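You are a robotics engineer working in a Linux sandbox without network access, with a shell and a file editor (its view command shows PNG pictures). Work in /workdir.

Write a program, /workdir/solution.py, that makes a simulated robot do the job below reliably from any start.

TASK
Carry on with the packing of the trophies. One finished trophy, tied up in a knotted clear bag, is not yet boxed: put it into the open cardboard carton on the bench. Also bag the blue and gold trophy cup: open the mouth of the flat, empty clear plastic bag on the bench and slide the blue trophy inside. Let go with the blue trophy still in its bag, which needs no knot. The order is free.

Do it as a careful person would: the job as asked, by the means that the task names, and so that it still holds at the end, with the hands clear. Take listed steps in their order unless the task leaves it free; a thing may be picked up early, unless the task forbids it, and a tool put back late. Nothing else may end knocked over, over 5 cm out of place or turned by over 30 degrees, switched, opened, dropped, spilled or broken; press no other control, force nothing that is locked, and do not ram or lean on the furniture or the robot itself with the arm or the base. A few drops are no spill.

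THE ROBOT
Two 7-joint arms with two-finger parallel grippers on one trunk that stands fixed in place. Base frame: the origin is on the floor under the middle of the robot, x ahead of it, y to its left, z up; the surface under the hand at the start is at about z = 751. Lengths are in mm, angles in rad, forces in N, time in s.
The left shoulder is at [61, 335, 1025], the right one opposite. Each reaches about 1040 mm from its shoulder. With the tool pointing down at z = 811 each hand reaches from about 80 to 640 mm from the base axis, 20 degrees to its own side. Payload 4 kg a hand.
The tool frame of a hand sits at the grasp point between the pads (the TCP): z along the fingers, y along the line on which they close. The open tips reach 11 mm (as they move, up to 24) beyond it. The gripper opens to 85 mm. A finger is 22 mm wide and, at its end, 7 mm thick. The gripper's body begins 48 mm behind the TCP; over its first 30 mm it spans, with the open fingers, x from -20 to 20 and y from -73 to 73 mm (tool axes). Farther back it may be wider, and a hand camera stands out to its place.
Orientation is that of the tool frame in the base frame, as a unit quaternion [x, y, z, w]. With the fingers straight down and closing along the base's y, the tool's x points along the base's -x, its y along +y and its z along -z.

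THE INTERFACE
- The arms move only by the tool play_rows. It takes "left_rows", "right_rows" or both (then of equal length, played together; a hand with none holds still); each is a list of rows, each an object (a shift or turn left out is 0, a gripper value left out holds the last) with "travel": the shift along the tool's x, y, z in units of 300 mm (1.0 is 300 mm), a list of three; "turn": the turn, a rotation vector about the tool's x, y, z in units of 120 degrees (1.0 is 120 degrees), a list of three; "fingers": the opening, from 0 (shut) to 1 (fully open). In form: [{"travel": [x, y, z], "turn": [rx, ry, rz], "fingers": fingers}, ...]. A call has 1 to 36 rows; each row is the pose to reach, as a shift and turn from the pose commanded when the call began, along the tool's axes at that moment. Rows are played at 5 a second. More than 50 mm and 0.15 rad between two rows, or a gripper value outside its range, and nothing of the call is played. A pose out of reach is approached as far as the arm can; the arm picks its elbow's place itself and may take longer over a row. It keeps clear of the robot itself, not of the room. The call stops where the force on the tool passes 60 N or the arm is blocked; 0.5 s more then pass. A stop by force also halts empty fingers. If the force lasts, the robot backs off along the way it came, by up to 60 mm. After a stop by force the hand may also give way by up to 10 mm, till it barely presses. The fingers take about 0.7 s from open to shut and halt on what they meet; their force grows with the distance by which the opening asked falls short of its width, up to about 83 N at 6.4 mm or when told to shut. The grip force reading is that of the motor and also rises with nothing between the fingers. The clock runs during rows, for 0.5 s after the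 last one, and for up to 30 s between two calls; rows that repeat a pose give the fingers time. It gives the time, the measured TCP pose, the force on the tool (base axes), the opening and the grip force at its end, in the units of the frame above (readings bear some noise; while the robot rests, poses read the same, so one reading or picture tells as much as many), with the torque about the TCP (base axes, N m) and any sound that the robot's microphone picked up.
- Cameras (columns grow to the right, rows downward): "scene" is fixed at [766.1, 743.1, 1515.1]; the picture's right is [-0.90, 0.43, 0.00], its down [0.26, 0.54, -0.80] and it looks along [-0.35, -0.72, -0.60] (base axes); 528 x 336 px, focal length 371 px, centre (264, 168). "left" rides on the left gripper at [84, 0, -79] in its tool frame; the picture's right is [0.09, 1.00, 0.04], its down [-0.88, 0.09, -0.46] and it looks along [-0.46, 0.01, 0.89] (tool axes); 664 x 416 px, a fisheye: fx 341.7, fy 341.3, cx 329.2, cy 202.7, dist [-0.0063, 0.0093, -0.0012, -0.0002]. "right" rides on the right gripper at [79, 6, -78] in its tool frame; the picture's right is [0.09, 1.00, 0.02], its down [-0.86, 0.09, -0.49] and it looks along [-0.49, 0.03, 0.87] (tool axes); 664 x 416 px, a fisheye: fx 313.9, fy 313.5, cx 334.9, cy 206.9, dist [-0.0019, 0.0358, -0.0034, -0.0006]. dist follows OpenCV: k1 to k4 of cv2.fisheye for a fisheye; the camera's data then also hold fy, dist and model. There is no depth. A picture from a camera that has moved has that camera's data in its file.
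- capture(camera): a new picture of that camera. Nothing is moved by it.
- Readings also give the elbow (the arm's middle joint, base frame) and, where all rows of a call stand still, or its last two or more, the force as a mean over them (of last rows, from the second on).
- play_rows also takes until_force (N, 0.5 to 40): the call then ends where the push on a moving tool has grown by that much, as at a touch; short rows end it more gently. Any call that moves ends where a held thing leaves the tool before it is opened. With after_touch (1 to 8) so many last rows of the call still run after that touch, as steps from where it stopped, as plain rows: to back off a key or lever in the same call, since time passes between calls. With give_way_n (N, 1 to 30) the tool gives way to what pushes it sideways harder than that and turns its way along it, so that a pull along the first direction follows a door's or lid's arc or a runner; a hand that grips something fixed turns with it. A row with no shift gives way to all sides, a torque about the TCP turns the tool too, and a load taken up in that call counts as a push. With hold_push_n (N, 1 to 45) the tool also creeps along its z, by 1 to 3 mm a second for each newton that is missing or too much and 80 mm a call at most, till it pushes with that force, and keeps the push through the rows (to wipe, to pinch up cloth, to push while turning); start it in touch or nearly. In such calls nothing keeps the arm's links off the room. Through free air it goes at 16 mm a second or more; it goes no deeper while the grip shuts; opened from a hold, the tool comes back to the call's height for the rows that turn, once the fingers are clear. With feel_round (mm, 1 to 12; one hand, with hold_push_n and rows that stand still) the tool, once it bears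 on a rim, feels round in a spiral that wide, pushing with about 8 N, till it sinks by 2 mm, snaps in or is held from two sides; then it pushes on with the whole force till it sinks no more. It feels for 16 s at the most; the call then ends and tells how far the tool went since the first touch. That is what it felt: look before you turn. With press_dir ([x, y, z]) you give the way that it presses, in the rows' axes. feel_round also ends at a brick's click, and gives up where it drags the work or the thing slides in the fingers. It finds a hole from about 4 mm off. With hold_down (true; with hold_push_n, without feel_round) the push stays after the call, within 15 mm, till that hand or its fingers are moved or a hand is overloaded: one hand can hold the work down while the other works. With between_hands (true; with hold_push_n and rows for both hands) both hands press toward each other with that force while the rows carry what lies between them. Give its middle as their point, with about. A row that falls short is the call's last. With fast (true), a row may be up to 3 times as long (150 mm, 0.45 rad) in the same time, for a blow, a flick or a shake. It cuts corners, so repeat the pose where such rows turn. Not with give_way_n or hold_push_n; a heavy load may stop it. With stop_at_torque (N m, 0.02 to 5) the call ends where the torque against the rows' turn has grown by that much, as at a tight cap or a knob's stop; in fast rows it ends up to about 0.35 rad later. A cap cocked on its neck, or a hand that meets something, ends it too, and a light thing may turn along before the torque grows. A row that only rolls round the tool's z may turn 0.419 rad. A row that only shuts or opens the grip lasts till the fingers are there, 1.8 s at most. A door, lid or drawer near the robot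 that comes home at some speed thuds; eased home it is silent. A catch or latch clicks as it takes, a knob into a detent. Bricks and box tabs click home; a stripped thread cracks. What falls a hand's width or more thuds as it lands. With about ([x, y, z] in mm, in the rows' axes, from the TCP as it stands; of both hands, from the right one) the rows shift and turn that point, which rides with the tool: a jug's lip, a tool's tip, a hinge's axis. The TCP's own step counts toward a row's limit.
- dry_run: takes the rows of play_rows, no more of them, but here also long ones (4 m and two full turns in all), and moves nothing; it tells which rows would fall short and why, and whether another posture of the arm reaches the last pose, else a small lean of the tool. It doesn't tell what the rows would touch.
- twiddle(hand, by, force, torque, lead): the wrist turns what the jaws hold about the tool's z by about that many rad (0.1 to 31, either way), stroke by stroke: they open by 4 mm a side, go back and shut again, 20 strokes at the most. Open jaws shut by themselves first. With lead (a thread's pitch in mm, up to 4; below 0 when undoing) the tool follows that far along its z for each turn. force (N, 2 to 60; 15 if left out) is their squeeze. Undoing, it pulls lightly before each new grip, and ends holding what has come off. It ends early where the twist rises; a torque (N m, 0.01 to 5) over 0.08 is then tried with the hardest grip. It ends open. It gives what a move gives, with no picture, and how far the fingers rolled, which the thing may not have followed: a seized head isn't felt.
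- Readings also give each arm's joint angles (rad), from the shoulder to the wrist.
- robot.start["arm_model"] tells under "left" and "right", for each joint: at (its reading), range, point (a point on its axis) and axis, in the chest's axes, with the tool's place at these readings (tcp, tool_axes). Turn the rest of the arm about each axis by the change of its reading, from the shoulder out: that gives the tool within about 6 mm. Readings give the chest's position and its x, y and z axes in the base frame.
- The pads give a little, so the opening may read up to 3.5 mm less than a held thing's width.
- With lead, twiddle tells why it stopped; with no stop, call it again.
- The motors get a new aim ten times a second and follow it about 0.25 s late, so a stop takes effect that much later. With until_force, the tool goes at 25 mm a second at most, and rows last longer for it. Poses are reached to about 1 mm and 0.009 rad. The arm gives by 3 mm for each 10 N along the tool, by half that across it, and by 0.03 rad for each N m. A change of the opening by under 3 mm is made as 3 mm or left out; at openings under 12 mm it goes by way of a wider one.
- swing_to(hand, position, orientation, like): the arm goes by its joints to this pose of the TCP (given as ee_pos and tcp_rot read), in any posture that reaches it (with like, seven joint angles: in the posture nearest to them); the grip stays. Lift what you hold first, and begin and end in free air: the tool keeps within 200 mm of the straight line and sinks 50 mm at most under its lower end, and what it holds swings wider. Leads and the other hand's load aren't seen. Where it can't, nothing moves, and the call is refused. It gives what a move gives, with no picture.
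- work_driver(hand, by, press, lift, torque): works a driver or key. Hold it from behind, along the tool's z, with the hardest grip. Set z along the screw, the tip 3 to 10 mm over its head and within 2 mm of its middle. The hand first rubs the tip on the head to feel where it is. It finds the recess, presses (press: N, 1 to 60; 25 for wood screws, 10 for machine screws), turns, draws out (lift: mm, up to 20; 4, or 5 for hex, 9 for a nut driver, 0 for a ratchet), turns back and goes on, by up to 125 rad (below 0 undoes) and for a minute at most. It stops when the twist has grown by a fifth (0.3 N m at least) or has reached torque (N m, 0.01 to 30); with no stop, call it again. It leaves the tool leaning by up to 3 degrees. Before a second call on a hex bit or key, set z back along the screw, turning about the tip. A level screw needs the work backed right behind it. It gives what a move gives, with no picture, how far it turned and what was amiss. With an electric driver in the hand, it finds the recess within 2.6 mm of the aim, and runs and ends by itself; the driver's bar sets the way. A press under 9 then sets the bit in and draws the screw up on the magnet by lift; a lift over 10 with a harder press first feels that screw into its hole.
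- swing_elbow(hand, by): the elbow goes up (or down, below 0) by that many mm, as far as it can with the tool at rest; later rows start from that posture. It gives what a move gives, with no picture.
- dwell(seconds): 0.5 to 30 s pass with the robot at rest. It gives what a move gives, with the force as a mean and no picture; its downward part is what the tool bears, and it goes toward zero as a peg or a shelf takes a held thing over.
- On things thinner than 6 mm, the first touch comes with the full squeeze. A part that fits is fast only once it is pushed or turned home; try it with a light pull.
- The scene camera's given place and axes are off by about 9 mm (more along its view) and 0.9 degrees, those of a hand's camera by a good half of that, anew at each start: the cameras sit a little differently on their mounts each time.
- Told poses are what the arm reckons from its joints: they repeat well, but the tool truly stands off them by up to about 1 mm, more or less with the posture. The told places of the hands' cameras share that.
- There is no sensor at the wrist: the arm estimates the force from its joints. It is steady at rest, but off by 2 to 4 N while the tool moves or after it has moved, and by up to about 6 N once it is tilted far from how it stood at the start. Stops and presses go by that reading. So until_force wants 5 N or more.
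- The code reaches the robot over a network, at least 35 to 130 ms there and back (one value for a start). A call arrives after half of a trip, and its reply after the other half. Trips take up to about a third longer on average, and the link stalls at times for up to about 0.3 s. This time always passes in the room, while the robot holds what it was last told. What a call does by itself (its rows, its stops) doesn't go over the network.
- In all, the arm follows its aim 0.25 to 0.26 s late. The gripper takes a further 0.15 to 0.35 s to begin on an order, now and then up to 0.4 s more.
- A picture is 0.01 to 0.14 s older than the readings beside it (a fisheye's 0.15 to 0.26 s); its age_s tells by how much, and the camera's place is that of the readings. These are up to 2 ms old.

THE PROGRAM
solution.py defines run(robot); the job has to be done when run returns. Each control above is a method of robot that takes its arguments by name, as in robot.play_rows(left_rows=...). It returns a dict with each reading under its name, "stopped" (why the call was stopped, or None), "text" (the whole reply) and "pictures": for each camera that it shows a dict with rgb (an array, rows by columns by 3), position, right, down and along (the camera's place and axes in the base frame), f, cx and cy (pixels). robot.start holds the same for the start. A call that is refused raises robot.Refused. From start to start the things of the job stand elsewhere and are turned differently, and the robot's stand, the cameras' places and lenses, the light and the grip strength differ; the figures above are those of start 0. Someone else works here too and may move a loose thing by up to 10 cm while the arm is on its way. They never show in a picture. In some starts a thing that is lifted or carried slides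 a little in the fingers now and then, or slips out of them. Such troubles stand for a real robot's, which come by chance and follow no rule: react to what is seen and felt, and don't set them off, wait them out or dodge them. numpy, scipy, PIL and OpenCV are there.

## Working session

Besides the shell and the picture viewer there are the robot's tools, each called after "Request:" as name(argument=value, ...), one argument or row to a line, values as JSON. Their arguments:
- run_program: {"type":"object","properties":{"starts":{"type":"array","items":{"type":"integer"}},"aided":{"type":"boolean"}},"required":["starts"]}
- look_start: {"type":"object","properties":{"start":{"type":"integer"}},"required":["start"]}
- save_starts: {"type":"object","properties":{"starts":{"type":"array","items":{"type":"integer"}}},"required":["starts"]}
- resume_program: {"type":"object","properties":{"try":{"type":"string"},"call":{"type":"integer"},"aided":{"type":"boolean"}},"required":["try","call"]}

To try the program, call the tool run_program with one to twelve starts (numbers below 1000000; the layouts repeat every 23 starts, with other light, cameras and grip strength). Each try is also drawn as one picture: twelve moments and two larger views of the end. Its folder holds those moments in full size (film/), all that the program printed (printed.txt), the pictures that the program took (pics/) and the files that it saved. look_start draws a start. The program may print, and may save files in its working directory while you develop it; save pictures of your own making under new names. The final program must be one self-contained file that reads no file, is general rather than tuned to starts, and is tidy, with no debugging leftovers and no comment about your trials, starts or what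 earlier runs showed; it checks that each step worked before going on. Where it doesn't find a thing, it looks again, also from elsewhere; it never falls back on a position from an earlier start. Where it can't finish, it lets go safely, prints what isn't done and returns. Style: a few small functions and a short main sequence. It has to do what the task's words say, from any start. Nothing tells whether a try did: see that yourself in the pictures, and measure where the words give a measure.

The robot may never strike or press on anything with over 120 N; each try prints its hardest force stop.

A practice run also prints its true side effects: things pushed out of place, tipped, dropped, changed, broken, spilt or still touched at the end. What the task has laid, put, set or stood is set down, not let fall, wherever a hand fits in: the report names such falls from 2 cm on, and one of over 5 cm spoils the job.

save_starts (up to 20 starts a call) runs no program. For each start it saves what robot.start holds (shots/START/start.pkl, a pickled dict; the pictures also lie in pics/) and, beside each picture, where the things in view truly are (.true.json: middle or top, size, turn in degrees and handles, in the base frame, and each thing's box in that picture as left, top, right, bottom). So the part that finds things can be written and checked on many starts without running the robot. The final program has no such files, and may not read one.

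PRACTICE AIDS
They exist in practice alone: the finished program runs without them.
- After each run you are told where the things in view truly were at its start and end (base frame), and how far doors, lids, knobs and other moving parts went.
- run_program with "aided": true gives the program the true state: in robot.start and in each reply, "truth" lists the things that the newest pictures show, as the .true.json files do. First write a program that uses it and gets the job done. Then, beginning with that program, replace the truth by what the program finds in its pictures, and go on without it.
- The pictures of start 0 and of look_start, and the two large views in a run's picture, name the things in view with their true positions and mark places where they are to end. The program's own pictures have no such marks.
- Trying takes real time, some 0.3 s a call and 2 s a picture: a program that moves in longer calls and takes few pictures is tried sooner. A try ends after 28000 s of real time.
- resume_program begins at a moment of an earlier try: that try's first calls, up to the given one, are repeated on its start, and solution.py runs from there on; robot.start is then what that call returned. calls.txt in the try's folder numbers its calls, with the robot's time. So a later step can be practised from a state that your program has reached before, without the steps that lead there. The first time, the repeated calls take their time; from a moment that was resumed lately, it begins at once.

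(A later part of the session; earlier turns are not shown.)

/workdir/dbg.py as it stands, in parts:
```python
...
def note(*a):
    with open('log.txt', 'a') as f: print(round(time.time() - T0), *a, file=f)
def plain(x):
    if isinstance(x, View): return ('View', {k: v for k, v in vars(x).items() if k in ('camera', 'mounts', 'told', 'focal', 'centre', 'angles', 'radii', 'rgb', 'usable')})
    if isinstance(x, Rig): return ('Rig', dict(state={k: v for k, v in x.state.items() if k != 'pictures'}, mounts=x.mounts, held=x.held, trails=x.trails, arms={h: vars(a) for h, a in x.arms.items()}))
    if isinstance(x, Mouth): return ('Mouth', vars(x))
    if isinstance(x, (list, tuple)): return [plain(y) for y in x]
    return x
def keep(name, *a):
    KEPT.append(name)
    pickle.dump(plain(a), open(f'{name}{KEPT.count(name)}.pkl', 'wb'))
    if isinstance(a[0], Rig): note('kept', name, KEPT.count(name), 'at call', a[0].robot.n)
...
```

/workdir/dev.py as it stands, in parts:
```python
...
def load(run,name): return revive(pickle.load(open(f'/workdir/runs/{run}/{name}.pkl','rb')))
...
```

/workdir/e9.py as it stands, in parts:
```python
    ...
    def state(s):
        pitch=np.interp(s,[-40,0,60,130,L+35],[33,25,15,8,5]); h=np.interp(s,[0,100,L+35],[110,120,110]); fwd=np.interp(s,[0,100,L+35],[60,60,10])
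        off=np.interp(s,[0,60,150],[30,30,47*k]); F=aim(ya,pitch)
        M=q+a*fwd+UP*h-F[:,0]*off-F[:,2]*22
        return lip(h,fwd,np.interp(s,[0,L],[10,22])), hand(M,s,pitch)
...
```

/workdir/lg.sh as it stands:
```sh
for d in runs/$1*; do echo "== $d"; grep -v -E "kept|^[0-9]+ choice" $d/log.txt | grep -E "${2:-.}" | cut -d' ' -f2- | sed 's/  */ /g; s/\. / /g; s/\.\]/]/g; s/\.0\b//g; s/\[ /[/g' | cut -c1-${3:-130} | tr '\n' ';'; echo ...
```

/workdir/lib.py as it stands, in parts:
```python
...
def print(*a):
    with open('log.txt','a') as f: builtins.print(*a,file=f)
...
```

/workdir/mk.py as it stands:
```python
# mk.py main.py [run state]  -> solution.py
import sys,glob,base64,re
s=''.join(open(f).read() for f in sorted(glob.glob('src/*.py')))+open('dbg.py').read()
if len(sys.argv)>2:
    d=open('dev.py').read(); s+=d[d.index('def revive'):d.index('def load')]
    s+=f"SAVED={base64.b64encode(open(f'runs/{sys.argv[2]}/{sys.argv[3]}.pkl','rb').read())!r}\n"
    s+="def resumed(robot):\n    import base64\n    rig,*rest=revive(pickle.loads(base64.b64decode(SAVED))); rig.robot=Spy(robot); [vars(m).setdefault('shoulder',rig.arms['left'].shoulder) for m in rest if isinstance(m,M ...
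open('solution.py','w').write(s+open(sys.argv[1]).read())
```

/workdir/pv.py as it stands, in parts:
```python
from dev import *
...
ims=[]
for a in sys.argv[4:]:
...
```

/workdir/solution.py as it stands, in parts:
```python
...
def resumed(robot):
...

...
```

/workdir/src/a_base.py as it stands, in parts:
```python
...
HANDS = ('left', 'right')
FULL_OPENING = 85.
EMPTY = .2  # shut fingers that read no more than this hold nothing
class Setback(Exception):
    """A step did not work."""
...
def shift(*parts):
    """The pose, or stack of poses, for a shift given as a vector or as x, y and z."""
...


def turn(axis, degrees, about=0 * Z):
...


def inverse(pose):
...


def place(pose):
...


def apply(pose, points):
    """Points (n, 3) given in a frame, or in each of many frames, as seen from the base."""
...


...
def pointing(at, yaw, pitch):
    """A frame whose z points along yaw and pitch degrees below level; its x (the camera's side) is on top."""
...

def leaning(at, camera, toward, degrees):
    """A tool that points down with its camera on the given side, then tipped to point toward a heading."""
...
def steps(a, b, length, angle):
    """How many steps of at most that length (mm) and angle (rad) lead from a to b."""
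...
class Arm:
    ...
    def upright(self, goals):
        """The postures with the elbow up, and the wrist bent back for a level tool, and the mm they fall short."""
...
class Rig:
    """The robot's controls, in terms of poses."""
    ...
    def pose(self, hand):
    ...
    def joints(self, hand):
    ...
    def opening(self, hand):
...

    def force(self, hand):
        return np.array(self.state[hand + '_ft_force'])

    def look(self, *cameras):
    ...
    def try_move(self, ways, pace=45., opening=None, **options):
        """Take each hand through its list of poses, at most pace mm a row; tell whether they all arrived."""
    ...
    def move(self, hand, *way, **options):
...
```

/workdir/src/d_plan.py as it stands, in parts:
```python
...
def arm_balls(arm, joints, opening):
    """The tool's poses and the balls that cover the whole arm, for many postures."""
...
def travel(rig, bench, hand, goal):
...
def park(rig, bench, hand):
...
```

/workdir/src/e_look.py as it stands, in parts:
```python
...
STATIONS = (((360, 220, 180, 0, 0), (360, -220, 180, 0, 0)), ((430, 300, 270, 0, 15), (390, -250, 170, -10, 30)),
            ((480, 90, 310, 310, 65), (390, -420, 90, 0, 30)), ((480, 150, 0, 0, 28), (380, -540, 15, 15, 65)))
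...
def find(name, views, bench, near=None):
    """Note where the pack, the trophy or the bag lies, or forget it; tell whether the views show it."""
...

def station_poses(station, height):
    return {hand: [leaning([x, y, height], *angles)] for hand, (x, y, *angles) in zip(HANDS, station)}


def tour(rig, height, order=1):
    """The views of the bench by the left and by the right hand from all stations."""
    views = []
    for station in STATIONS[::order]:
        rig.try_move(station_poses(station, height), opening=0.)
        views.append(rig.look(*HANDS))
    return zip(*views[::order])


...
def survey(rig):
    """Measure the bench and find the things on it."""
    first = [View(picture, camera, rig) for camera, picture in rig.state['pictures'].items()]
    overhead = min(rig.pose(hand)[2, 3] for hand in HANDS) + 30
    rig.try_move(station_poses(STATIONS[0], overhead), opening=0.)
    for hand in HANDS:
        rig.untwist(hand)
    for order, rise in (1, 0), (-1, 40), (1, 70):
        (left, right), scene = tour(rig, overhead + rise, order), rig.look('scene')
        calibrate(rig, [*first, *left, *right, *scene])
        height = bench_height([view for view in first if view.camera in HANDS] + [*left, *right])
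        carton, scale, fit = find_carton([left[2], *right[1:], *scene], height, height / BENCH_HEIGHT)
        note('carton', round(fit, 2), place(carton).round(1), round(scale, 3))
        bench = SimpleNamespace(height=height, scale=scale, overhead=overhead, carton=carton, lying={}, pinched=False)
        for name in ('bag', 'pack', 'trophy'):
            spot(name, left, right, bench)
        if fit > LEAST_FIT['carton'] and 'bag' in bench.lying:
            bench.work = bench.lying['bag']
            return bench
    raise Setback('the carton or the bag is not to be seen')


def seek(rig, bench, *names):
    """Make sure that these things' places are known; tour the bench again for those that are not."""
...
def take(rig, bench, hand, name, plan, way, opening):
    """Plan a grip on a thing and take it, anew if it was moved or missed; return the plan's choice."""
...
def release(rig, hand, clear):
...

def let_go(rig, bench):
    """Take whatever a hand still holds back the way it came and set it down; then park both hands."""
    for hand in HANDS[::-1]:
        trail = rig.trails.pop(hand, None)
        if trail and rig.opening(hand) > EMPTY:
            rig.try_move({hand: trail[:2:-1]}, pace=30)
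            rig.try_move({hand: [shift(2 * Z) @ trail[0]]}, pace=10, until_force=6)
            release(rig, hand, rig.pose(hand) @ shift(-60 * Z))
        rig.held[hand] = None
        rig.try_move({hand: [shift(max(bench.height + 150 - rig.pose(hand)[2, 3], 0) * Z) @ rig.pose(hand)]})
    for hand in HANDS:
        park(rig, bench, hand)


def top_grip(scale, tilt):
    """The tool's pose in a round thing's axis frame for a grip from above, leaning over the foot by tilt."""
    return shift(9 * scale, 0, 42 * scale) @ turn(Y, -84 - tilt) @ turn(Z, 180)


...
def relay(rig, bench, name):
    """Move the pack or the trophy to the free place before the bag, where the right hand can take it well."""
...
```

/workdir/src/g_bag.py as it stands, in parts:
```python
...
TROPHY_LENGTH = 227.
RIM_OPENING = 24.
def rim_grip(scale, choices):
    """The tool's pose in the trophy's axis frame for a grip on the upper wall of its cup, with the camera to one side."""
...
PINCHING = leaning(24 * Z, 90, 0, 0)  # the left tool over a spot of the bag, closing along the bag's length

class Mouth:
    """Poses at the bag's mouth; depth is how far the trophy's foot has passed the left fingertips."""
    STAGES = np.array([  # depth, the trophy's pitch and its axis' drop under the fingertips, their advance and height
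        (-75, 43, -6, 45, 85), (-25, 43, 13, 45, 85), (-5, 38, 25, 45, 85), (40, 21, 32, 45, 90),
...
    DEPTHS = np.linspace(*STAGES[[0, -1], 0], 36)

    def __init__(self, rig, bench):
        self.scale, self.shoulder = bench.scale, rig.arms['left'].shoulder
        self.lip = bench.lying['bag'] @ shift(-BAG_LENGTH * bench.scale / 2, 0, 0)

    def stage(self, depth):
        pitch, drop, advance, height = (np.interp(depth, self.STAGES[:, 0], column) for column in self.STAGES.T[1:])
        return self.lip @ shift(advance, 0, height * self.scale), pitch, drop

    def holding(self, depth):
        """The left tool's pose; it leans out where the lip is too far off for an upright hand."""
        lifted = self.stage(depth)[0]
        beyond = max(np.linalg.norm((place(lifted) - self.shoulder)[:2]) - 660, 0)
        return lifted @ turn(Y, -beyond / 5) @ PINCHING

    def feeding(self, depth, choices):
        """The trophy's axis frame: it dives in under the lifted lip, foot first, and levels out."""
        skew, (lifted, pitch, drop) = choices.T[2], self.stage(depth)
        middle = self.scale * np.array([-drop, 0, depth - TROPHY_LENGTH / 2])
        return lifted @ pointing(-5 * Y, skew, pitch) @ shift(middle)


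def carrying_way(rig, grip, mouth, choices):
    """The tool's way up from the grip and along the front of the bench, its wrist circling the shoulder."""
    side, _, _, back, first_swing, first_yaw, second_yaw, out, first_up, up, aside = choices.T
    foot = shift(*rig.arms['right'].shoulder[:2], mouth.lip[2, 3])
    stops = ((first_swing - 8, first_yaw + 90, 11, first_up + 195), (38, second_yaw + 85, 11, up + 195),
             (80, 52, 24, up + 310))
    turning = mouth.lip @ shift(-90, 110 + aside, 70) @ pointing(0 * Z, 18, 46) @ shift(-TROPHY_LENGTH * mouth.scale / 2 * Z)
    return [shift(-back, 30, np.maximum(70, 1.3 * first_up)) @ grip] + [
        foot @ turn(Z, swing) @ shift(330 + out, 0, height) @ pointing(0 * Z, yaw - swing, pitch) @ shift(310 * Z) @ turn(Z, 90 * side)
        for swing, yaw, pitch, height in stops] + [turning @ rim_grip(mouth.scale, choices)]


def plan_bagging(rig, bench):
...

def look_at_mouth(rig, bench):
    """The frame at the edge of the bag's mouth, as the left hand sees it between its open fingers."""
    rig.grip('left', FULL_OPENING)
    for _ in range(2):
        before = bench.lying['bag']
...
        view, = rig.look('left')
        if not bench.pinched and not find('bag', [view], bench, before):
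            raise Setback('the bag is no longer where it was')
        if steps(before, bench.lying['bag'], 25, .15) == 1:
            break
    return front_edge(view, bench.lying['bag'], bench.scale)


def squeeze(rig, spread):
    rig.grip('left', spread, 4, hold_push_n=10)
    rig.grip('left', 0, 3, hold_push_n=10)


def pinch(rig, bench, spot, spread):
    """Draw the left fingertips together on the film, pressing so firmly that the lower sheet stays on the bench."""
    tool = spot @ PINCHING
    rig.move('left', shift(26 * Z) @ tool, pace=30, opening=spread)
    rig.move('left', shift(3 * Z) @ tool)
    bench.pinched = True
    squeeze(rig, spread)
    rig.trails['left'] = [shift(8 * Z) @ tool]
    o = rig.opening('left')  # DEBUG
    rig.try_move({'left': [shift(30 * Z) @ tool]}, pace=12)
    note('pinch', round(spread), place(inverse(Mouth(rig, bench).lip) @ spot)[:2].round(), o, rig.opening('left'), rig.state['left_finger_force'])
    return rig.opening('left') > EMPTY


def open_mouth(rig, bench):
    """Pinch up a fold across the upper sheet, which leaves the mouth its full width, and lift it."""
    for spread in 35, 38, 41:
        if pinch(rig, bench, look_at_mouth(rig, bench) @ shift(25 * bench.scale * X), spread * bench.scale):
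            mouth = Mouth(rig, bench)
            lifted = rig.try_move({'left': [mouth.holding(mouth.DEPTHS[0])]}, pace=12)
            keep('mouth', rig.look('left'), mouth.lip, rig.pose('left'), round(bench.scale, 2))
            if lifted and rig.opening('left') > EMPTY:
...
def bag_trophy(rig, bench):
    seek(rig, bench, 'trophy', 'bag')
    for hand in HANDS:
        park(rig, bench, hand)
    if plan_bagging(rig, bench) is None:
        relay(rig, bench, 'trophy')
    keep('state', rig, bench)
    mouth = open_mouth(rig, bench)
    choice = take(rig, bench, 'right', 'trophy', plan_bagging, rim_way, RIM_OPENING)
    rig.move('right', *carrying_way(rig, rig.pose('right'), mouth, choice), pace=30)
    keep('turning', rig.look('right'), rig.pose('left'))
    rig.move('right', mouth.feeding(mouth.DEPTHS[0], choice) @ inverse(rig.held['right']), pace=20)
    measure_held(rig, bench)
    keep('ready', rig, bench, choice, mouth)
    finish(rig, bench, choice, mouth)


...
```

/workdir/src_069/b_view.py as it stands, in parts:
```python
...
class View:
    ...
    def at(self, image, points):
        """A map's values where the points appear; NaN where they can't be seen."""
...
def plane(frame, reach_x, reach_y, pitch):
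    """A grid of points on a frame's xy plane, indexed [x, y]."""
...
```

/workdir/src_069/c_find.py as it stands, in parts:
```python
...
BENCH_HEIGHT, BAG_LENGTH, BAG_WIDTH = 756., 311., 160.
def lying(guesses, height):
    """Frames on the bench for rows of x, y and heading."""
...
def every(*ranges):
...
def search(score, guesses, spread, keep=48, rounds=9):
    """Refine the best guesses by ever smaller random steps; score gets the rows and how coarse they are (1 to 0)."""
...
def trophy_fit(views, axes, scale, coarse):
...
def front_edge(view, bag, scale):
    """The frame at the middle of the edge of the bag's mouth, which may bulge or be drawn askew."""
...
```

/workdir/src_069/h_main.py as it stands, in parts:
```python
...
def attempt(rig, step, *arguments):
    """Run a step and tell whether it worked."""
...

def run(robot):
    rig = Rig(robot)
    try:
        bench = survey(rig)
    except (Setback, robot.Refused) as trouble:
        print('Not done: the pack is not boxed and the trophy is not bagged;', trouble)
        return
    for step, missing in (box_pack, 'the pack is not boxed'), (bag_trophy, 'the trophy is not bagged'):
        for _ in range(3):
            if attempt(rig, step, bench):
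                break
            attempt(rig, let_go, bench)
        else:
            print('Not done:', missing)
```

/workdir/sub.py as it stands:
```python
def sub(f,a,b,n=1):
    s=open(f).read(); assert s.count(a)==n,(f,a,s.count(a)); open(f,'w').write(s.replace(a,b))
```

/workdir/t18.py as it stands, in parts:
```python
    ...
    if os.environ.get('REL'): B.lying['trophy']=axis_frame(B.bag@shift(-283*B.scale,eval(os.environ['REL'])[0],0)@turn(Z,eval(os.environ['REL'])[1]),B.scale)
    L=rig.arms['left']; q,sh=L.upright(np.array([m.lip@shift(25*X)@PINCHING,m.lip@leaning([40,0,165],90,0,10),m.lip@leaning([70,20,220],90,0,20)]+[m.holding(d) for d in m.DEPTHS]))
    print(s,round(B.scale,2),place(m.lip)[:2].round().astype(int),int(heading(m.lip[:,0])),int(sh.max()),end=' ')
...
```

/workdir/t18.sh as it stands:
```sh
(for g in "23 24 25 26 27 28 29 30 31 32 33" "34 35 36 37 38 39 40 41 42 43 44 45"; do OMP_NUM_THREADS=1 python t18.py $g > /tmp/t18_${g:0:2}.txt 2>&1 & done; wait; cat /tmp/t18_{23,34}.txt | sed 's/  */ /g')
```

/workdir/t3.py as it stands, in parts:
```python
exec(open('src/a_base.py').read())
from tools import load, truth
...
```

Request:
resume_program(
  try="068_start37",
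  call=71,
)

```text
start 37: the program ran to its end; ended at 183 s after 36 calls; force stops 0; side effects: bag was pushed out of place; stock cup is still touched; bag is still touched; picture: runs/076_start37/film.png
truly, at the start (base frame, mm): knotted trophy pack middle [333.0, 365.0, 881.0], turned 22.0 degrees; packing carton middle [903.0, -524.0, 934.0], turned -78.0 degrees; trophy cup middle [362.0, -211.0, 890.0], turned 92.0 degrees; clear plastic bag middle [664.0, 95.0, 857.0]
truly, at the end (base frame, mm): knotted trophy pack middle [333.0, 365.0, 881.0], turned 22.0 degrees; packing carton middle [903.0, -524.0, 934.0], turned -78.0 degrees; trophy cup middle [548.0, 87.0, 920.0], turned -77.0 degrees; clear plastic bag middle [671.0, 88.0, 933.0]; trophy cup middle [543.0, 408.0, 890.0], turned -78.0 degrees; trophy cup middle [835.0, 300.0, 899.0], turned 163.0 degrees
truly, parts that move: packing carton near flap turns from 0 (shut) to 140 (open) degrees: 140.3 at the start, 140.3 to 140.3 on the way, 140.3 at the end; packing carton right flap turns from 0 (shut) to 110 (open) degrees: 104 at the start, 104 to 104 on the way, 104 at the end; packing carton left flap turns from 0 (shut) to 125 (open) degrees: 125.1 at the start, 125.1 to 125.1 on the way, 125.1 at the end
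-50 True 1.7 [1, -1, 1] [3, -1, 0]; -35 True 1.7 [2, -1, 1] [1, 1, 0]; -25 True 1.7 [1, -2, 2] [2, -1, 1]; -15 True 1.7 [1, -1, 2] [3, -1, 0]; 5 True 1.7 [1, -2, 2] [2, -1, 0]; 40 True 1.7 [1, -3, 1] [3, 0, 0]; 130 True 1.7 [-1, -2, 0] [3, 0, 0];
```

```bash
cd /workdir && cat > tv2.sh <<'E'
# left+scene rows of several runs
n=0; for r in "${@:2}"; do python tv.py $r $1; cp v/s.png /tmp/tv$n.png; n=$((n+1)); done
python - $n <<'P'
import sys,numpy as np
from PIL import Image
a=[np.array(Image.open(f'/tmp/tv{i}.png')) for i in range(int(sys.argv[1]))]
im=Image.fromarray(np.vstack([x[r*212:(r+1)*212] for x in a for r in (0,2)])); im.resize((int(im.width*.85),int(im.height*.85)),Image.LANCZOS).save('v/s.png')
P
E
bash tv2.sh : 075 076
```

```text
(no output)
```

View /workdir/v/s.png

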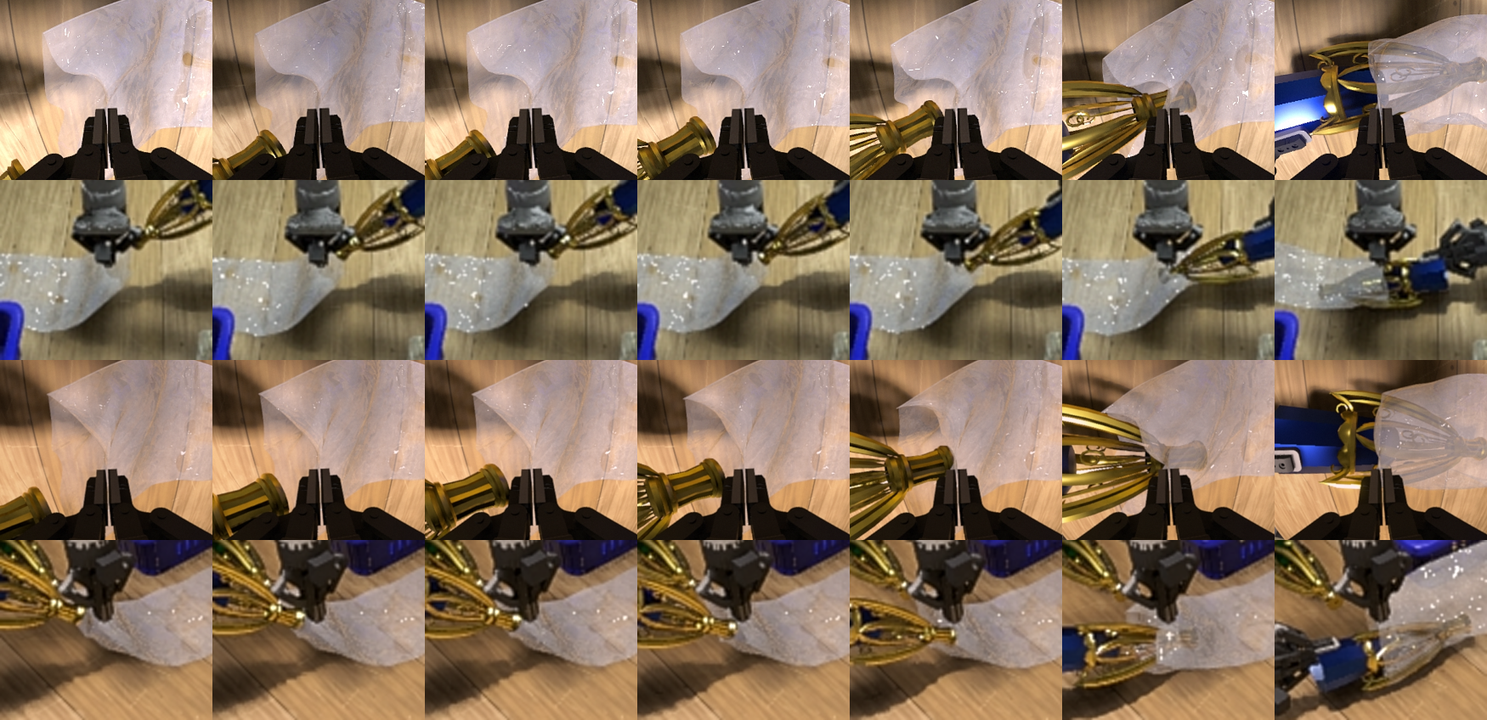

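```bash
cd /workdir && sed -i 's/(-75, 43, -6, 45, 85)/(-75, 43, 16, 45, 85)/' src/g_bag.py && cat > t44.py <<'E'
from dev import *
def bare(view,axis,k):
    angle,radius,along=every(range(0,360,6),range(30,48,3),range(-72,-20,5)).T
    p=place(axis@turn(Z,angle)@shift(radius*k,0,along*k))
    p=p[p[:,2]<axis[2,3]]
    return np.nanmean(view.at(view.gold,p)),np.nanmean(view.at(view.gold>.9,p))
for d in sorted(glob.glob('runs/06[68]_*')+glob.glob('runs/070*')):
    if not os.path.exists(d+'/feed6.pkl'): continue
    rig,B,c,m=load(d[5:],'ready1'); vs,tool,_,held=load(d[5:],'held1'); out=[bare(vs[1],tool@held,B.scale)]
    for n in 4,5,6:
        vs,L,R=load(d[5:],f'feed{n}'); out.append(bare(vs[1],R@held,B.scale))
    for n in 7,8:
        if os.path.exists(d+f'/feed{n}.pkl'): out.append(bare(load(d[5:],f'feed{n}')[0][1],shift(-10*Z)@R@held,B.scale))
    print(d[5:8],d[-2:],*(np.array(out).T*100).round().astype(int))
E
python t44.py 2>&1 | sed 's/  */ /g'
```

```text
066 29 [24 24 24 0 0 5] [22 22 22 0 0 2]
066 32 [ 6 18 12 1 0 3] [ 4 14 9 0 0 2]
066 33 [20 38 34 32 22 19] [19 36 31 30 19 16]
068 24 [24 27 20 0 14 14] [23 26 19 0 12 13]
068 29 [17 22 22 16] [15 20 19 14]
068 33 [22 34 22 0 0 5] [20 30 21 0 0 5]
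068 34 [21 28 24 0 0 5] [20 26 23 0 0 4]
068 36 [ 8 26 15 0 0 0] [ 7 24 14 0 0 0]
068 37 [27 35 31 29 32 30] [25 34 30 28 30 27]
068 38 [28 21 1 0] [25 20 1 0]
068 39 [23 16 0 0 0 7] [21 14 0 0 0 5]
070 25 [25 18 0 0 0 6] [24 16 0 0 0 5]
070 26 [18 17 0 0 0 1] [17 15 0 0 0 0]
070 27 [18 25 22 21 12] [17 23 19 19 10]
070 28 [20 26 19 0 2 4] [19 23 17 0 1 3]
070 30 [13 25 11 0 0 5] [11 23 10 0 0 4]
070 31 [18 21 13 1 5 11] [16 20 12 0 4 9]
070 40 [20 26 14 0 0 0] [18 24 12 0 0 0]
070 43 [11 17 11 0 0 0] [ 9 16 10 0 0 0]
070 44 [23 18 0 0 0 0] [21 18 0 0 0 0]
```

```bash
cd /workdir && python - <<'E'
from sub import sub
g='src/g_bag.py'
s=open(g).read()
a=s.index('class Mouth'); b=s.index('def carrying_way'); c=s.index('def look_at_mouth')
mouth='''class Mouth:
    """Poses at the bag's mouth; depth is how far the trophy's foot has passed the left fingertips."""
    STAGES = np.array([  # depth, the trophy's pitch and its axis' drop under the fingertips, their advance and height
        (-75, 43, 16, 45, 85), (-25, 43, 13, 45, 85), (-5, 38, 25, 45, 85), (40, 21, 32, 45, 90),
        (110, 9, 50, 45, 104), (160, 6, 54, 52, 106), (200, 6, 57, 58, 107), (235, 6, 64, 62, 112)])
    DEPTHS = np.linspace(*STAGES[[0, -1], 0], 32)

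    def __init__(self, rig, bench):
        self.scale, self.arm = bench.scale, rig.arms['left']
        self.lip = bench.lying['bag'] @ shift(-BAG_LENGTH * bench.scale / 2, 0, 0)

    def stage(self, depth):
        return [np.interp(depth, self.STAGES[:, 0], column) for column in self.STAGES.T[1:]]

    def over(self, advance, height):
        """The left tool over the lip; it leans out where that is too far off for an upright hand."""
        poses = self.lip @ shift(advance, 0, height * self.scale) @ turn(Y, -np.arange(0, 25, .5)) @ PINCHING
        return poses[np.argmax(self.arm.upright(shift(8 * X) @ poses)[1] < 1)]

    def holding(self, depth):
        return self.over(*self.stage(depth)[2:])

    def feeding(self, depth, choices):
        """The trophy's axis frame: its foot presses the lower lip down and dives in under the upper one."""
        pitch, drop, advance, height = self.stage(depth)
        middle = self.scale * np.array([-drop, 0, depth - TROPHY_LENGTH / 2])
        return self.lip @ pointing([advance, -5, height * self.scale], choices.T[2], pitch) @ shift(middle)


'''
rest='''def look_at_mouth(rig, bench):
    """The frame at the edge of the bag's mouth, as the left hand sees it between its open fingers."""
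    rig.grip('left', FULL_OPENING)
    for _ in range(2):
        before = bench.lying['bag']
        travel(rig, bench, 'left', Mouth(rig, bench).lip @ leaning([20, 15, 165], 90, 0, 0))
        view, = rig.look('left')
        if not find('bag', [view], bench, before):
            raise Setback('the bag is no longer where it was')
        if steps(before, bench.lying['bag'], 25, .15) == 1:
            break
    return front_edge(view, bench.lying['bag'], bench.scale)


def holds_film(rig, bench):
    """Whether the left fingers hold the bag; a hard squeezed film shows only in their force."""
    pinching = 'left' in rig.trails and rig.held['left'] is None
    return pinching and (rig.opening('left') > EMPTY or rig.squeeze('left') > bench.empty_squeeze + 8)


def pinch(rig, bench, spot, spread):
    """Draw the left fingertips together on the film, pressing so firmly that the lower sheet stays on the bench."""
    tool = spot @ PINCHING
    rig.move('left', shift(26 * Z) @ tool, pace=30, opening=spread)
    rig.move('left', shift(3 * Z) @ tool)
    rig.grip('left', spread, 4, hold_push_n=10)
    rig.grip('left', 0, 3, hold_push_n=10)
    o = rig.opening('left'), rig.squeeze('left')  # DEBUG
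    if rig.squeeze('left') < min(15, .8 * bench.empty_squeeze):  # the fingers halted early: let them bite anew
        rig.move('left', shift(4 * Z) @ rig.pose('left'))
        rig.grip('left', rig.opening('left') + 3, 1)
        rig.grip('left', 0, 1)
    rig.trails['left'] = [shift(8 * Z) @ tool]
    rig.try_move({'left': [shift(30 * Z) @ tool]}, pace=12)
    note('pinch', round(spread), place(inverse(Mouth(rig, bench).lip) @ spot)[:2].round(), o, rig.opening('left'), rig.squeeze('left'))


def open_mouth(rig, bench):
    """Pinch up a fold across the upper sheet, which leaves the mouth its full width, and lift it."""
    for spread in 35, 38, 41:
        pinch(rig, bench, look_at_mouth(rig, bench) @ shift(25 * bench.scale * X), spread * bench.scale)
        lifted = rig.try_move({'left': [Mouth(rig, bench).holding(Mouth.DEPTHS[0])]}, pace=12)
        keep('mouth', rig.look('left'))
        if lifted and holds_film(rig, bench):
            return
        note('mouth not open', lifted, rig.opening('left'))
        let_go(rig, bench, 'left')
    raise Setback('the mouth of the bag did not open')


def measure_held(rig, bench):
    """Note how the trophy sits in the right hand, as the cameras show it."""
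    views, tool, held = rig.look(*HANDS), rig.pose('right'), rig.held['right']
    play = np.array([3, 1, 8, 1.2, 5])

    def slid(guesses):
        return shift(guesses[..., :3]) @ turn(X, guesses[..., 3]) @ turn(Y, guesses[..., 4]) @ held

    def score(guesses, coarse):
        return trophy_fit(views, tool @ slid(guesses), bench.scale, coarse / 2) - ((guesses / play) ** 2).sum(1) / 200

    best, fit = search(score, every([0], [0], range(-6, 19, 6), [0], range(-12, 13, 3)), play / 2, keep=12)
    note('in hand', best.round(1), round(fit, 2), 'foot', apply(slid(best) - held, [113 * bench.scale * Z]).round())
    keep('held', views, tool, held, slid(best))
    rig.held['right'] = slid(best)


def feed(rig, mouth, choice, depths):
    """Move the trophy through these depths while the left hand draws the lip over it; tell whether it got there."""
    grip = inverse(rig.held['right'])
    return rig.try_move({'left': [mouth.holding(depth) for depth in depths],
                         'right': [mouth.feeding(depth, choice) @ grip for depth in depths]}, pace=20, until_force=17)


def ribs_are_veiled(rig, bench):
    """Whether film covers the lower ribs of the held trophy, as it does only inside the bag."""
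    (view,), axis = rig.look('right'), rig.pose('right') @ rig.held['right']
    angle, radius, along = every(range(0, 360, 6), range(30, 48, 3), range(-72, -20, 5)).T
    points = place(axis @ turn(Z, angle) @ shift(radius * bench.scale, 0, along * bench.scale))
    bare = np.nanmean(view.at(view.gold, points[points[:, 2] < axis[2, 3]]))
    note('bare', round(bare, 3))
    return bare < .06


def slide_in(rig, bench, mouth, choice):
    """Slide the trophy into the bag, or else draw it back to before the mouth; tell whether it is inside."""
    measure_held(rig, bench)
    keep('ready', rig, bench, choice, mouth)
    for depths in np.array_split(mouth.DEPTHS, 6):
        going = feed(rig, mouth, choice, depths) and holds_film(rig, bench)
        note('feed', depths[-1].round(), going, *[(rig.opening(h), rig.force(h).round().tolist()) for h in HANDS])
        keep('feed', rig.look(*HANDS), rig.pose('left'), rig.pose('right'))
        if not going:
            break
    trophy = place(rig.pose('right') @ rig.held['right'])
    reached = min(mouth.DEPTHS, key=lambda depth: np.linalg.norm(place(mouth.feeding(depth, choice)) - trophy))
    keep('fed', rig, bench, choice, mouth)
    if reached >= mouth.DEPTHS[-2] and ribs_are_veiled(rig, bench):
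        return True
    back_out(rig, mouth, choice, reached)
    return False


def back_out(rig, mouth, choice, reached):
    if not feed(rig, mouth, choice, mouth.DEPTHS[mouth.DEPTHS <= reached][::-1]):
        raise Setback('the trophy is caught in the bag')


def leave_in_bag(rig, bench, mouth, choice):
    """Lay the trophy down, take both hands away and see that no part of its cup shows outside the film."""
    rig.try_move({'right': [shift(-11 * bench.scale * Z) @ rig.pose('right')]}, pace=3, until_force=5)
    trophy, clear = rig.pose('right') @ rig.held['right'], mouth.feeding(0, choice) @ inverse(rig.held['right'])
    release(rig, 'right', shift(-100 * trophy[:3, 2]) @ rig.pose('right'))
    rig.move('right', clear, pace=30)
    rig.try_move({'left': [mouth.over(50, 85)]}, pace=12, until_force=6)
    release(rig, 'left', mouth.over(50, 190))
    view, = rig.look('left')
    bare = np.nanmean(view.at(view.blue, plane(trophy @ shift(-110 * bench.scale * Z) @ turn(Y, 90), 70, 45, 3)))
    note('end bare', round(bare, 3))
    keep('end', [view], trophy)
    if bare > .08:
        print('Not done: the trophy sticks out of its bag')


def bag_trophy(rig, bench):
    seek(rig, bench, 'trophy', 'bag')
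    park(rig, bench, 'right')
    if plan_bagging(rig, bench) is None:
        relay(rig, bench, 'trophy')
    if not holds_film(rig, bench):
        keep('state', rig, bench)
        open_mouth(rig, bench)
    choice, mouth = take(rig, bench, 'right', 'trophy', plan_bagging, rim_way, RIM_OPENING), Mouth(rig, bench)
    rig.move('right', *carrying_way(rig, rig.pose('right'), mouth, choice), pace=30)
    rig.move('right', mouth.feeding(mouth.DEPTHS[0], choice) @ inverse(rig.held['right']), pace=20)
    trails = rig.trails
    for _ in range(2):
        rig.trails = {hand: list(trail) for hand, trail in trails.items()}
        if holds_film(rig, bench) and slide_in(rig, bench, mouth, choice):
            return leave_in_bag(rig, bench, mouth, choice)
    rig.trails = trails
    for hand in HANDS[::-1]:
        let_go(rig, bench, hand)
    raise Setback('the trophy did not slide into the bag')
'''
open(g,'w').write(s[:a]+mouth+s[b:c]+rest)
sub('src/a_base.py','''    def force(self, hand):''','''    def squeeze(self, hand):
        return self.state[hand + '_finger_force']

    def force(self, hand):''')
e='src/e_look.py'
sub(e,"lying={}, pinched=False)","lying={},\n                                empty_squeeze=rig.squeeze('left'))")
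s=open(e).read(); a=s.index('def let_go'); b=s.index('def top_grip')
open(e,'w').write(s[:a]+'''def let_go(rig, bench, hand):
    """Take whatever a hand still holds back the way it came, set it down and lift the hand off the bench."""
    trail = rig.trails.get(hand)
    if trail and (rig.opening(hand) > EMPTY or hand == 'left' and holds_film(rig, bench)):
        rig.try_move({hand: trail[:2:-1]}, pace=30)
        rig.try_move({hand: [shift(2 * Z) @ trail[0]]}, pace=10, until_force=6)
        release(rig, hand, rig.pose(hand) @ shift(-60 * Z))
    rig.held[hand] = None
    rig.trails.pop(hand, None)
    rig.try_move({hand: [shift(max(bench.height + 150 - rig.pose(hand)[2, 3], 0) * Z) @ rig.pose(hand)]})


'''+s[b:])
sub(e,'''def station_poses(station, height):
    return {hand: [leaning([x, y, height], *angles)] for hand, (x, y, *angles) in zip(HANDS, station)}
''','''def station_poses(rig, station, height):
    return {hand: [leaning([x, y, height], *angles)] for hand, (x, y, *angles) in zip(HANDS, station)
            if hand not in rig.trails}
''')
sub(e,"station_poses(station, height), opening","station_poses(rig, station, height), opening")
sub(e,"station_poses(STATIONS[0]","station_poses(rig, STATIONS[0]",2)
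sub(e,'''"""The views of the bench by the left and by the right hand from all stations."""''','''"""The views by the left and by the right hand from all stations; a hand that holds something stays put."""''')
sub(e,'''    for hand in HANDS:
        park(rig, bench, hand)
    for hand in HANDS[::1''','''    for hand in HANDS:
        let_go(rig, bench, hand)
        park(rig, bench, hand)
    for hand in HANDS[::1''')
s=open('src/h_main.py').read(); a=s.index('def run(')
open('src/h_main.py','w').write(s[:a]+'''def recover(rig, bench, for_good):
    """Free the hands and park them; the left one keeps an open mouth while there is another try to come."""
    hands = HANDS[::-1] if for_good or not holds_film(rig, bench) else ['right']
    for step, hand in itertools.product((let_go, park), hands):
        attempt(rig, step, bench, hand)


def run(robot):
    rig = Rig(robot)
    try:
        bench = survey(rig)
    except (Setback, robot.Refused) as trouble:
        print('Not done: the pack is not boxed and the trophy is not bagged;', trouble)
        return
    for step, missing in (box_pack, 'the pack is not boxed'), (bag_trophy, 'the trophy is not bagged'):
        for tries_left in 2, 1, 0:
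            if attempt(rig, step, bench):
                break
            recover(rig, bench, for_good=not tries_left)
        else:
            print('Not done:', missing)
''')
sub('dbg.py',"('Mouth', vars(x))","('Mouth', dict(lip=x.lip, scale=x.scale))")
sub('mk.py',"setdefault('shoulder',rig.arms['left'].shoulder) for m in rest if isinstance(m,Mouth)];","setdefault('arm',rig.arms['left']) for m in rest if isinstance(m,Mouth)]; vars(rest[0]).setdefault('empty_squeeze',75);")
sub('t18.py',"m.lip@leaning([70,20,220],90,0,20)","m.over(50,190),m.over(50,85)")
E
bash t18.sh | grep -v -E " 0 \[.*\] 30 0 [45]. hands"; cat /tmp/t18_*.txt | awk '{print $NF}' | sort | uniq -c | tr '\n' ' '
```

```text
30 1.13 [468 11] -2 0 [ 1 -29 -2 69 3 14 16 -8 147 -9 55] 19 29 49 19:mast/10 hands (14, 235, 0, 2) -7
32 0.99 [494 64] -2 0 [ -1 -20 -1 33 0 5 -4 -17 -34 -41 -45] 18 4 40 18:carton/23 hands (4, 235, 0, 6) -9
41 0.99 [507 -37] -6 0 [ -1 0 0 73 6 17 1 -31 179 -10 0] 24 17 48 24:carton/11 hands (0, 235, 0, 6) -9
42 1.13 [476 86] 0 0 [ 1 -39 0 14 -11 5 -6 -15 -6 -36 1] 22 4 43 22:carton/27 hands (22, 235, 0, 2) -6
      1 -5       6 -6       7 -7       1 -8       8 -9       7 21       8 23       2 24 
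```

```bash
cd /workdir && sed -i 's/(-75, 43, 16, 45, 85), (-25, 43, 13, 45, 85), (-5, 38/(-75, 41, 15, 45, 85), (-25, 41, 13, 45, 85), (-5, 38/' src/g_bag.py && cat > e46.py <<'E'

def run(robot):
    rig,bench,choice,mouth=resumed(robot)
    print(ribs_are_veiled(rig,bench))
    try: back_out(rig,mouth,choice,235)
    finally: keep('feed', rig.look(*HANDS), rig.pose('left'), rig.pose('right'))
    if slide_in(rig,bench,mouth,choice): leave_in_bag(rig,bench,mouth,choice); print('in')
E
python mk.py e46.py 070_start27 fed1; grep fed runs/070_start25/log.txt runs/068_start37/log.txt runs/066_start33/log.txt
```

```text
runs/070_start25/log.txt:739 kept fed 1 at call 93
runs/068_start37/log.txt:759 kept fed 1 at call 95
runs/066_start33/log.txt:879 kept fed 1 at call 104
```

Request:
resume_program(
  try="070_start27",
  call=94,
)

```text
start 27: the program crashed; ended at 187 s after 8 calls; force stops 0; side effects: stock cup is still touched; bag is still touched; stock cup lies mostly off the cloth; picture: runs/077_start27/film.png
truly, at the start (base frame, mm): knotted trophy pack middle [561.0, 432.0, 859.0], turned -3.0 degrees; packing carton middle [931.0, -489.0, 911.0], turned -113.0 degrees; trophy cup middle [509.0, -110.0, 869.0], turned 66.0 degrees; clear plastic bag middle [839.0, 147.0, 836.0]
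truly, at the end (base frame, mm): knotted trophy pack middle [561.0, 432.0, 859.0], turned -3.0 degrees; packing carton middle [931.0, -489.0, 911.0], turned -113.0 degrees; trophy cup middle [595.0, 156.0, 994.0], turned -2.0 degrees; clear plastic bag middle [824.0, 160.0, 869.0]; trophy cup middle [760.0, 465.0, 869.0], turned -105.0 degrees; trophy cup middle [1030.0, 324.0, 878.0], turned 156.0 degrees; weighing tray middle [1124.0, 71.0, 855.0], turned -5.0 degrees; shallow crate middle [1045.0, 451.0, 891.0], turned -5.0 degrees
False
Traceback (most recent call last):
  File "solution.py", line 1246, in run
    try: back_out(rig,mouth,choice,235)
         ~~~~~~~~^^^^^^^^^^^^^^^^^^^^^^
  File "solution.py", line 1124, in back_out
    raise Setback('the trophy is caught in the bag')
<run_path>.Setback: the trophy is caught in the bag
```

```bash
cd /workdir && cat runs/077_start27/log.txt runs/077_start27/calls.txt; python - <<'E'
from dev import *
rig,B,c,m=load('070_start27','fed1'); m.arm=rig.arms['left']; vs,L,R=load('077_start27','feed1')
T=R@rig.held['right']; d=min(range(-75,235),key=lambda d:np.linalg.norm(place(m.feeding(d,c)-T))); print(d,c.round(), np.degrees(np.arccos(-L[2,2])))
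print(apply(inverse(L),apply(T,[113*B.scale*Z])))
E
python pv.py 1 2 0 077:feed1:lr
```

```text
211 bare 0.214
1 1.6 s play_rows
2 2.3 s play_rows
3 3.3 s dwell
4 3.4 s capture
5 3.5 s capture
6 6.5 s play_rows
7 7.5 s dwell
8 7.5 s capture
9 7.6 s capture
10 10.4 s play_rows
11 11.5 s dwell
12 11.5 s capture
13 11.6 s capture
14 15.0 s play_rows
15 16.0 s dwell
16 16.0 s capture
17 16.1 s capture
18 17.2 s dwell
19 17.2 s capture
20 32.3 s swing_to
21 34.9 s swing_to
22 37.5 s swing_to
23 40.0 s swing_to
24 42.6 s swing_to
25 45.0 s swing_to
26 47.4 s swing_to
27 56.4 s play_rows
28 58.9 s swing_to
29 61.4 s swing_to
30 63.9 s swing_to
31 66.4 s swing_to
32 68.9 s swing_to
33 71.4 s swing_to
34 73.9 s swing_to
35 74.9 s dwell
36 74.9 s capture
37 76.9 s play_rows
38 77.8 s play_rows
39 79.2 s play_rows
40 85.1 s play_rows
41 86.3 s play_rows
42 88.2 s play_rows
43 89.3 s dwell
44 89.3 s capture
45 99.5 s play_rows
46 103.2 s swing_to
47 105.4 s swing_to
48 107.6 s swing_to
49 110.1 s swing_to
50 112.4 s swing_to
51 114.8 s swing_to
52 117.2 s swing_to
53 119.7 s swing_to
54 122.1 s swing_to
55 123.1 s dwell
56 123.2 s capture
57 124.5 s play_rows
58 125.5 s dwell
59 125.6 s capture
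60 128.4 s play_rows
61 130.2 s play_rows
62 135.9 s play_rows
63 138.7 s play_rows
64 139.5 s play_rows
65 140.5 s dwell
66 140.6 s capture
67 141.9 s play_rows
68 143.0 s dwell
69 143.0 s capture
70 143.1 s capture
71 146.1 s play_rows
72 147.1 s dwell
73 147.2 s capture
74 147.3 s capture
75 150.7 s play_rows
76 151.7 s dwell
77 151.8 s capture
78 151.8 s capture
79 155.2 s play_rows
80 156.2 s dwell
81 156.2 s capture
82 156.3 s capture
83 159.5 s play_rows
84 160.6 s dwell
85 160.6 s capture
86 160.7 s capture
87 164.0 s play_rows
88 165.0 s dwell
89 165.0 s capture
90 165.1 s capture
91 168.3 s play_rows
92 169.3 s dwell
93 169.4 s capture
94 169.4 s capture
95 170.5 s dwell
96 171.5 s dwell
97 171.6 s capture
98 184.6 s play_rows
99 186.1 s play_rows
100 187.2 s dwell
101 187.2 s capture
102 187.3 s capture
-8 [  1.  20.   6.   5.   2.  -9.   3.  -3.  15.   4. -87.] 0.11451253446384586
[[ -8.48 -22.94  37.13]]
```

View /workdir/v/s.png

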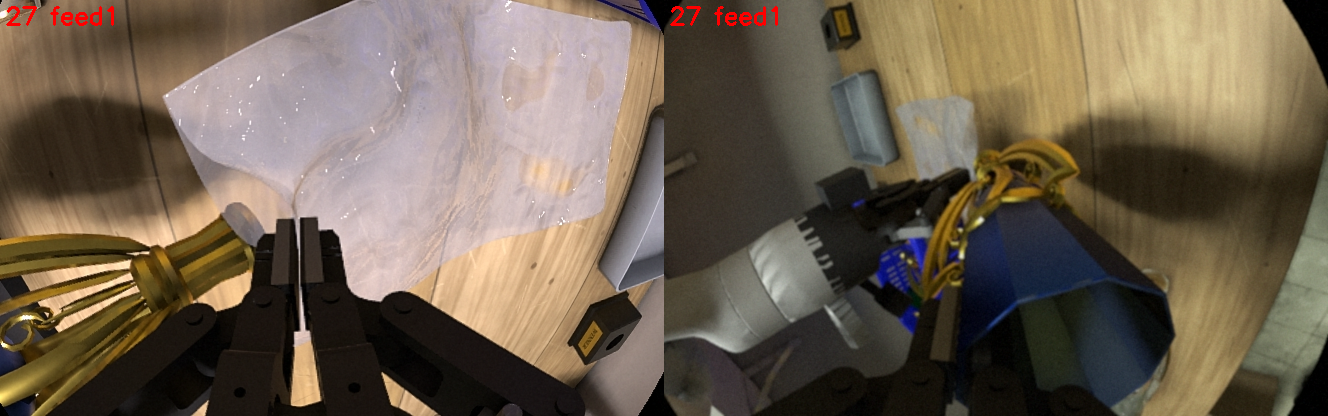

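```bash
cd /workdir && cat runs/075_start27/log.txt; cat >> dbg.py <<'E'
_play = Rig.play
def play(self, paths, *a, **k):
    miss = _play(self, paths, *a, **k)
    if 1 < miss < np.inf: note('SHORT call', self.robot.n, miss, {h: (len(p), self.joints(h).round(2).tolist(), self.force(h).round().tolist()) for h, p in paths.items()}, self.state['text'][:200].replace('\n', ' '))
    return miss
Rig.play = play
E
python mk.py e46.py 070_start27 fed1
```

```text
cat: runs/075_start27/log.txt: No such file or directory
```

Request:
resume_program(
  try="070_start27",
  call=94,
)

```text
start 27: the program crashed; ended at 187 s after 8 calls; force stops 0; side effects: stock cup is still touched; bag is still touched; stock cup lies mostly off the cloth; picture: runs/078_start27/film.png
truly, at the start (base frame, mm): knotted trophy pack middle [561.0, 432.0, 859.0], turned -3.0 degrees; packing carton middle [931.0, -489.0, 911.0], turned -113.0 degrees; trophy cup middle [509.0, -110.0, 869.0], turned 66.0 degrees; clear plastic bag middle [839.0, 147.0, 836.0]
truly, at the end (base frame, mm): knotted trophy pack middle [561.0, 432.0, 859.0], turned -3.0 degrees; packing carton middle [931.0, -489.0, 911.0], turned -113.0 degrees; trophy cup middle [595.0, 157.0, 997.0], turned -3.0 degrees; clear plastic bag middle [821.0, 160.0, 867.0]; trophy cup middle [760.0, 465.0, 869.0], turned -105.0 degrees; trophy cup middle [1030.0, 324.0, 878.0], turned 156.0 degrees; weighing tray middle [1124.0, 71.0, 855.0], turned -5.0 degrees; shallow crate middle [1045.0, 451.0, 891.0], turned -5.0 degrees
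False
Traceback (most recent call last):
  File "solution.py", line 1252, in run
    try: back_out(rig,mouth,choice,235)
         ~~~~~~~~^^^^^^^^^^^^^^^^^^^^^^
  File "solution.py", line 1124, in back_out
    raise Setback('the trophy is caught in the bag')
<run_path>.Setback: the trophy is caught in the bag
```

```bash
cd /workdir && cat runs/078_start27/log.txt
```

```text
15 bare 0.202
114 SHORT call 4 10 {'left': (8, [0.26, 1.01, 0.04, 0.52, -0.04, 1.61, -1.73], [-0.0, -2.0, -1.0]), 'right': (8, [1.23, 0.55, 0.22, 1.3, -2.44, -0.96, -0.14], [-2.0, 1.0, -4.0])} time: 186.2 left_ee_pos: [709.4, 161.8, 951.2] left_tcp_rot: [0.735, 0.678, 0.0, 0.0] left_ft_force: [-0.2, -1.5, -0.7] left_wrist_torque: [0.24, 0.0, -0.28] left_opening: 1.6 left_finger_force: 4.7 l
```

```bash
cd /workdir && python - <<'E'
from sub import sub
sub('dbg.py',"self.state['text'][:200].replace('\\n', ' ')","' '.join(l for l in self.state['text'].split('\\n') if not l.startswith(('time:','left_','right_','chest')))[:300]")
E
cat > e47.py <<'E'

def run(robot):
    rig,bench,choice,mouth=resumed(robot)
    for d in -15,-25,-35,-55,-75: print(feed(rig,mouth,choice,[d]),end=' ')
    if attempt(rig,lambda rig: slide_in(rig,bench,mouth,choice) and (leave_in_bag(rig,bench,mouth,choice) or print('in'))): pass
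E
python mk.py e47.py 070_start27 fed1
```

```text
(no output)
```

Request:
resume_program(
  try="078_start27",
  call=98,
)

```text
start 27: the program ran to its end; ended at 199 s after 14 calls; force stops 0; side effects: stock cup is still touched; bag is still touched; stock cup lies mostly off the cloth; picture: runs/079_start27/film.png
truly, at the start (base frame, mm): knotted trophy pack middle [561.0, 432.0, 859.0], turned -3.0 degrees; packing carton middle [931.0, -489.0, 911.0], turned -113.0 degrees; trophy cup middle [509.0, -110.0, 869.0], turned 66.0 degrees; clear plastic bag middle [839.0, 147.0, 836.0]
truly, at the end (base frame, mm): knotted trophy pack middle [561.0, 432.0, 859.0], turned -3.0 degrees; packing carton middle [931.0, -489.0, 911.0], turned -113.0 degrees; trophy cup middle [550.0, 156.0, 1054.0], turned -3.0 degrees; clear plastic bag middle [815.0, 159.0, 863.0]; trophy cup middle [760.0, 465.0, 869.0], turned -105.0 degrees; trophy cup middle [1030.0, 324.0, 878.0], turned 156.0 degrees; weighing tray middle [1124.0, 71.0, 855.0], turned -5.0 degrees; shallow crate middle [1045.0, 451.0, 891.0], turned -5.0 degrees
True True True True True
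```

```bash
cd /workdir && bash lg.sh 079 . 500
```

```text
== runs/079_start27
in hand [0.3 0 0 -0.4 -0.3] 0.31 foot [[-1 2 -0]];SHORT call 9 6 {'left': (6, [0.17, 1.04, -0.39, 0.51, 0.34, 1.63, -1.84], [-1, -2, -2]), 'right': (6, [1.22, 0.5, 0.12, 1.18, -2.46, -1.15, -0.07], [-2, 1, -3])} right hand out of reach, approached as far as the arm can: row 3 (row 3: the arm would meet the other arm; short by 10 mm and 0 rad) left joints allow a turn about the tool's z of: [5.061, 0] right joints allow a turn about the tool's z of: [0.349, 0];feed -25 False (1.6, [-1, -2, -2]) (3.6, [-2, 1, -3]);
```

```bash
cd /workdir && cat > t45.py <<'E'
from dev import *
rig,B,c,m=load('070_start27','fed1'); m.arm=rig.arms['left']
def gap(ql,qr):
    a=arm_balls(rig.arms['left'],np.array([ql]),0)[1][0]; b=arm_balls(rig.arms['right'],np.array([qr]),4)[1][0]
    D=cdist(a[:,:3],b[:,:3])-a[:,3:]-b[:,3]; i,j=np.unravel_index(D.argmin(),D.shape); print(round(D.min()),i,j,a[i].round(),b[j].round())
gap([0.17, 1.04, -0.39, 0.51, 0.34, 1.63, -1.84],[1.22, 0.5, 0.12, 1.18, -2.46, -1.15, -0.07])
gap([0.26, 1.01, 0.04, 0.52, -0.04, 1.61, -1.73],[1.23, 0.55, 0.22, 1.3, -2.44, -0.96, -0.14])
L=m.arm.upright(m.holding(0)[None])[0][0]
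for c in c,np.array([1,22,5,0]),np.array([1,10,8,0]),np.array([1,10,12,0]):
  print(c[:3].round())
  for d in -75,-40,-15,20,80:
    gap(L,rig.arms['right'].upright((m.feeding(d,c)@rim_grip(B.scale,c))[None])[0][0])
E
python t45.py; grep ^27 /tmp/t18_23.txt
```

```text
21 3 22 [ 417.  275. 1240.   68.] [ 393.  145. 1233.   43.]
0 3 24 [ 406.  244. 1248.   68.] [ 372.  139. 1226.   44.]
[ 1. 20.  6.]
2 3 22 [ 407.  246. 1247.   68.] [ 382.  137. 1241.   43.]
1 3 23 [ 407.  246. 1247.   68.] [ 387.  136. 1243.   43.]
5 3 23 [ 407.  246. 1247.   68.] [ 396.  136. 1212.   43.]
39 2 25 [ 321.  268. 1192.   55.] [ 316.  132. 1162.   45.]
67 1 12 [ 234.  291. 1136.   55.] [ 267.  143. 1072.   42.]
[ 1 22  5]
-1 3 22 [ 407.  246. 1247.   68.] [ 382.  140. 1241.   43.]
-2 3 23 [ 407.  246. 1247.   68.] [ 386.  139. 1243.   43.]
2 3 23 [ 407.  246. 1247.   68.] [ 396.  139. 1212.   43.]
36 2 25 [ 321.  268. 1192.   55.] [ 316.  136. 1162.   45.]
64 1 12 [ 234.  291. 1136.   55.] [ 267.  147. 1071.   42.]
[ 1 10  8]
7 3 22 [ 407.  246. 1247.   68.] [ 384.  131. 1243.   43.]
5 3 23 [ 407.  246. 1247.   68.] [ 389.  131. 1245.   43.]
8 3 23 [ 407.  246. 1247.   68.] [ 398.  131. 1214.   43.]
45 2 25 [ 321.  268. 1192.   55.] [ 318.  126. 1164.   45.]
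73 1 12 [ 234.  291. 1136.   55.] [ 268.  136. 1074.   42.]
[ 1 10 12]
27 3 21 [ 407.  246. 1247.   68.] [ 411.  112. 1217.   42.]
27 3 22 [ 407.  246. 1247.   68.] [ 416.  112. 1219.   43.]
29 3 23 [ 407.  246. 1247.   68.] [ 401.  110. 1214.   43.]
72 2 25 [ 321.  268. 1192.   55.] [ 321.   99. 1164.   45.]
82 16 13 [ 668.  165. 1017.   21.] [573. 133. 963.  11.]
27 1.1 [665 165] -4 0 [  1  29  11 -29  -6  19  -8   2  13 -22 -96] 30 0 46  hands (20, 235, 0, 2) -5
```

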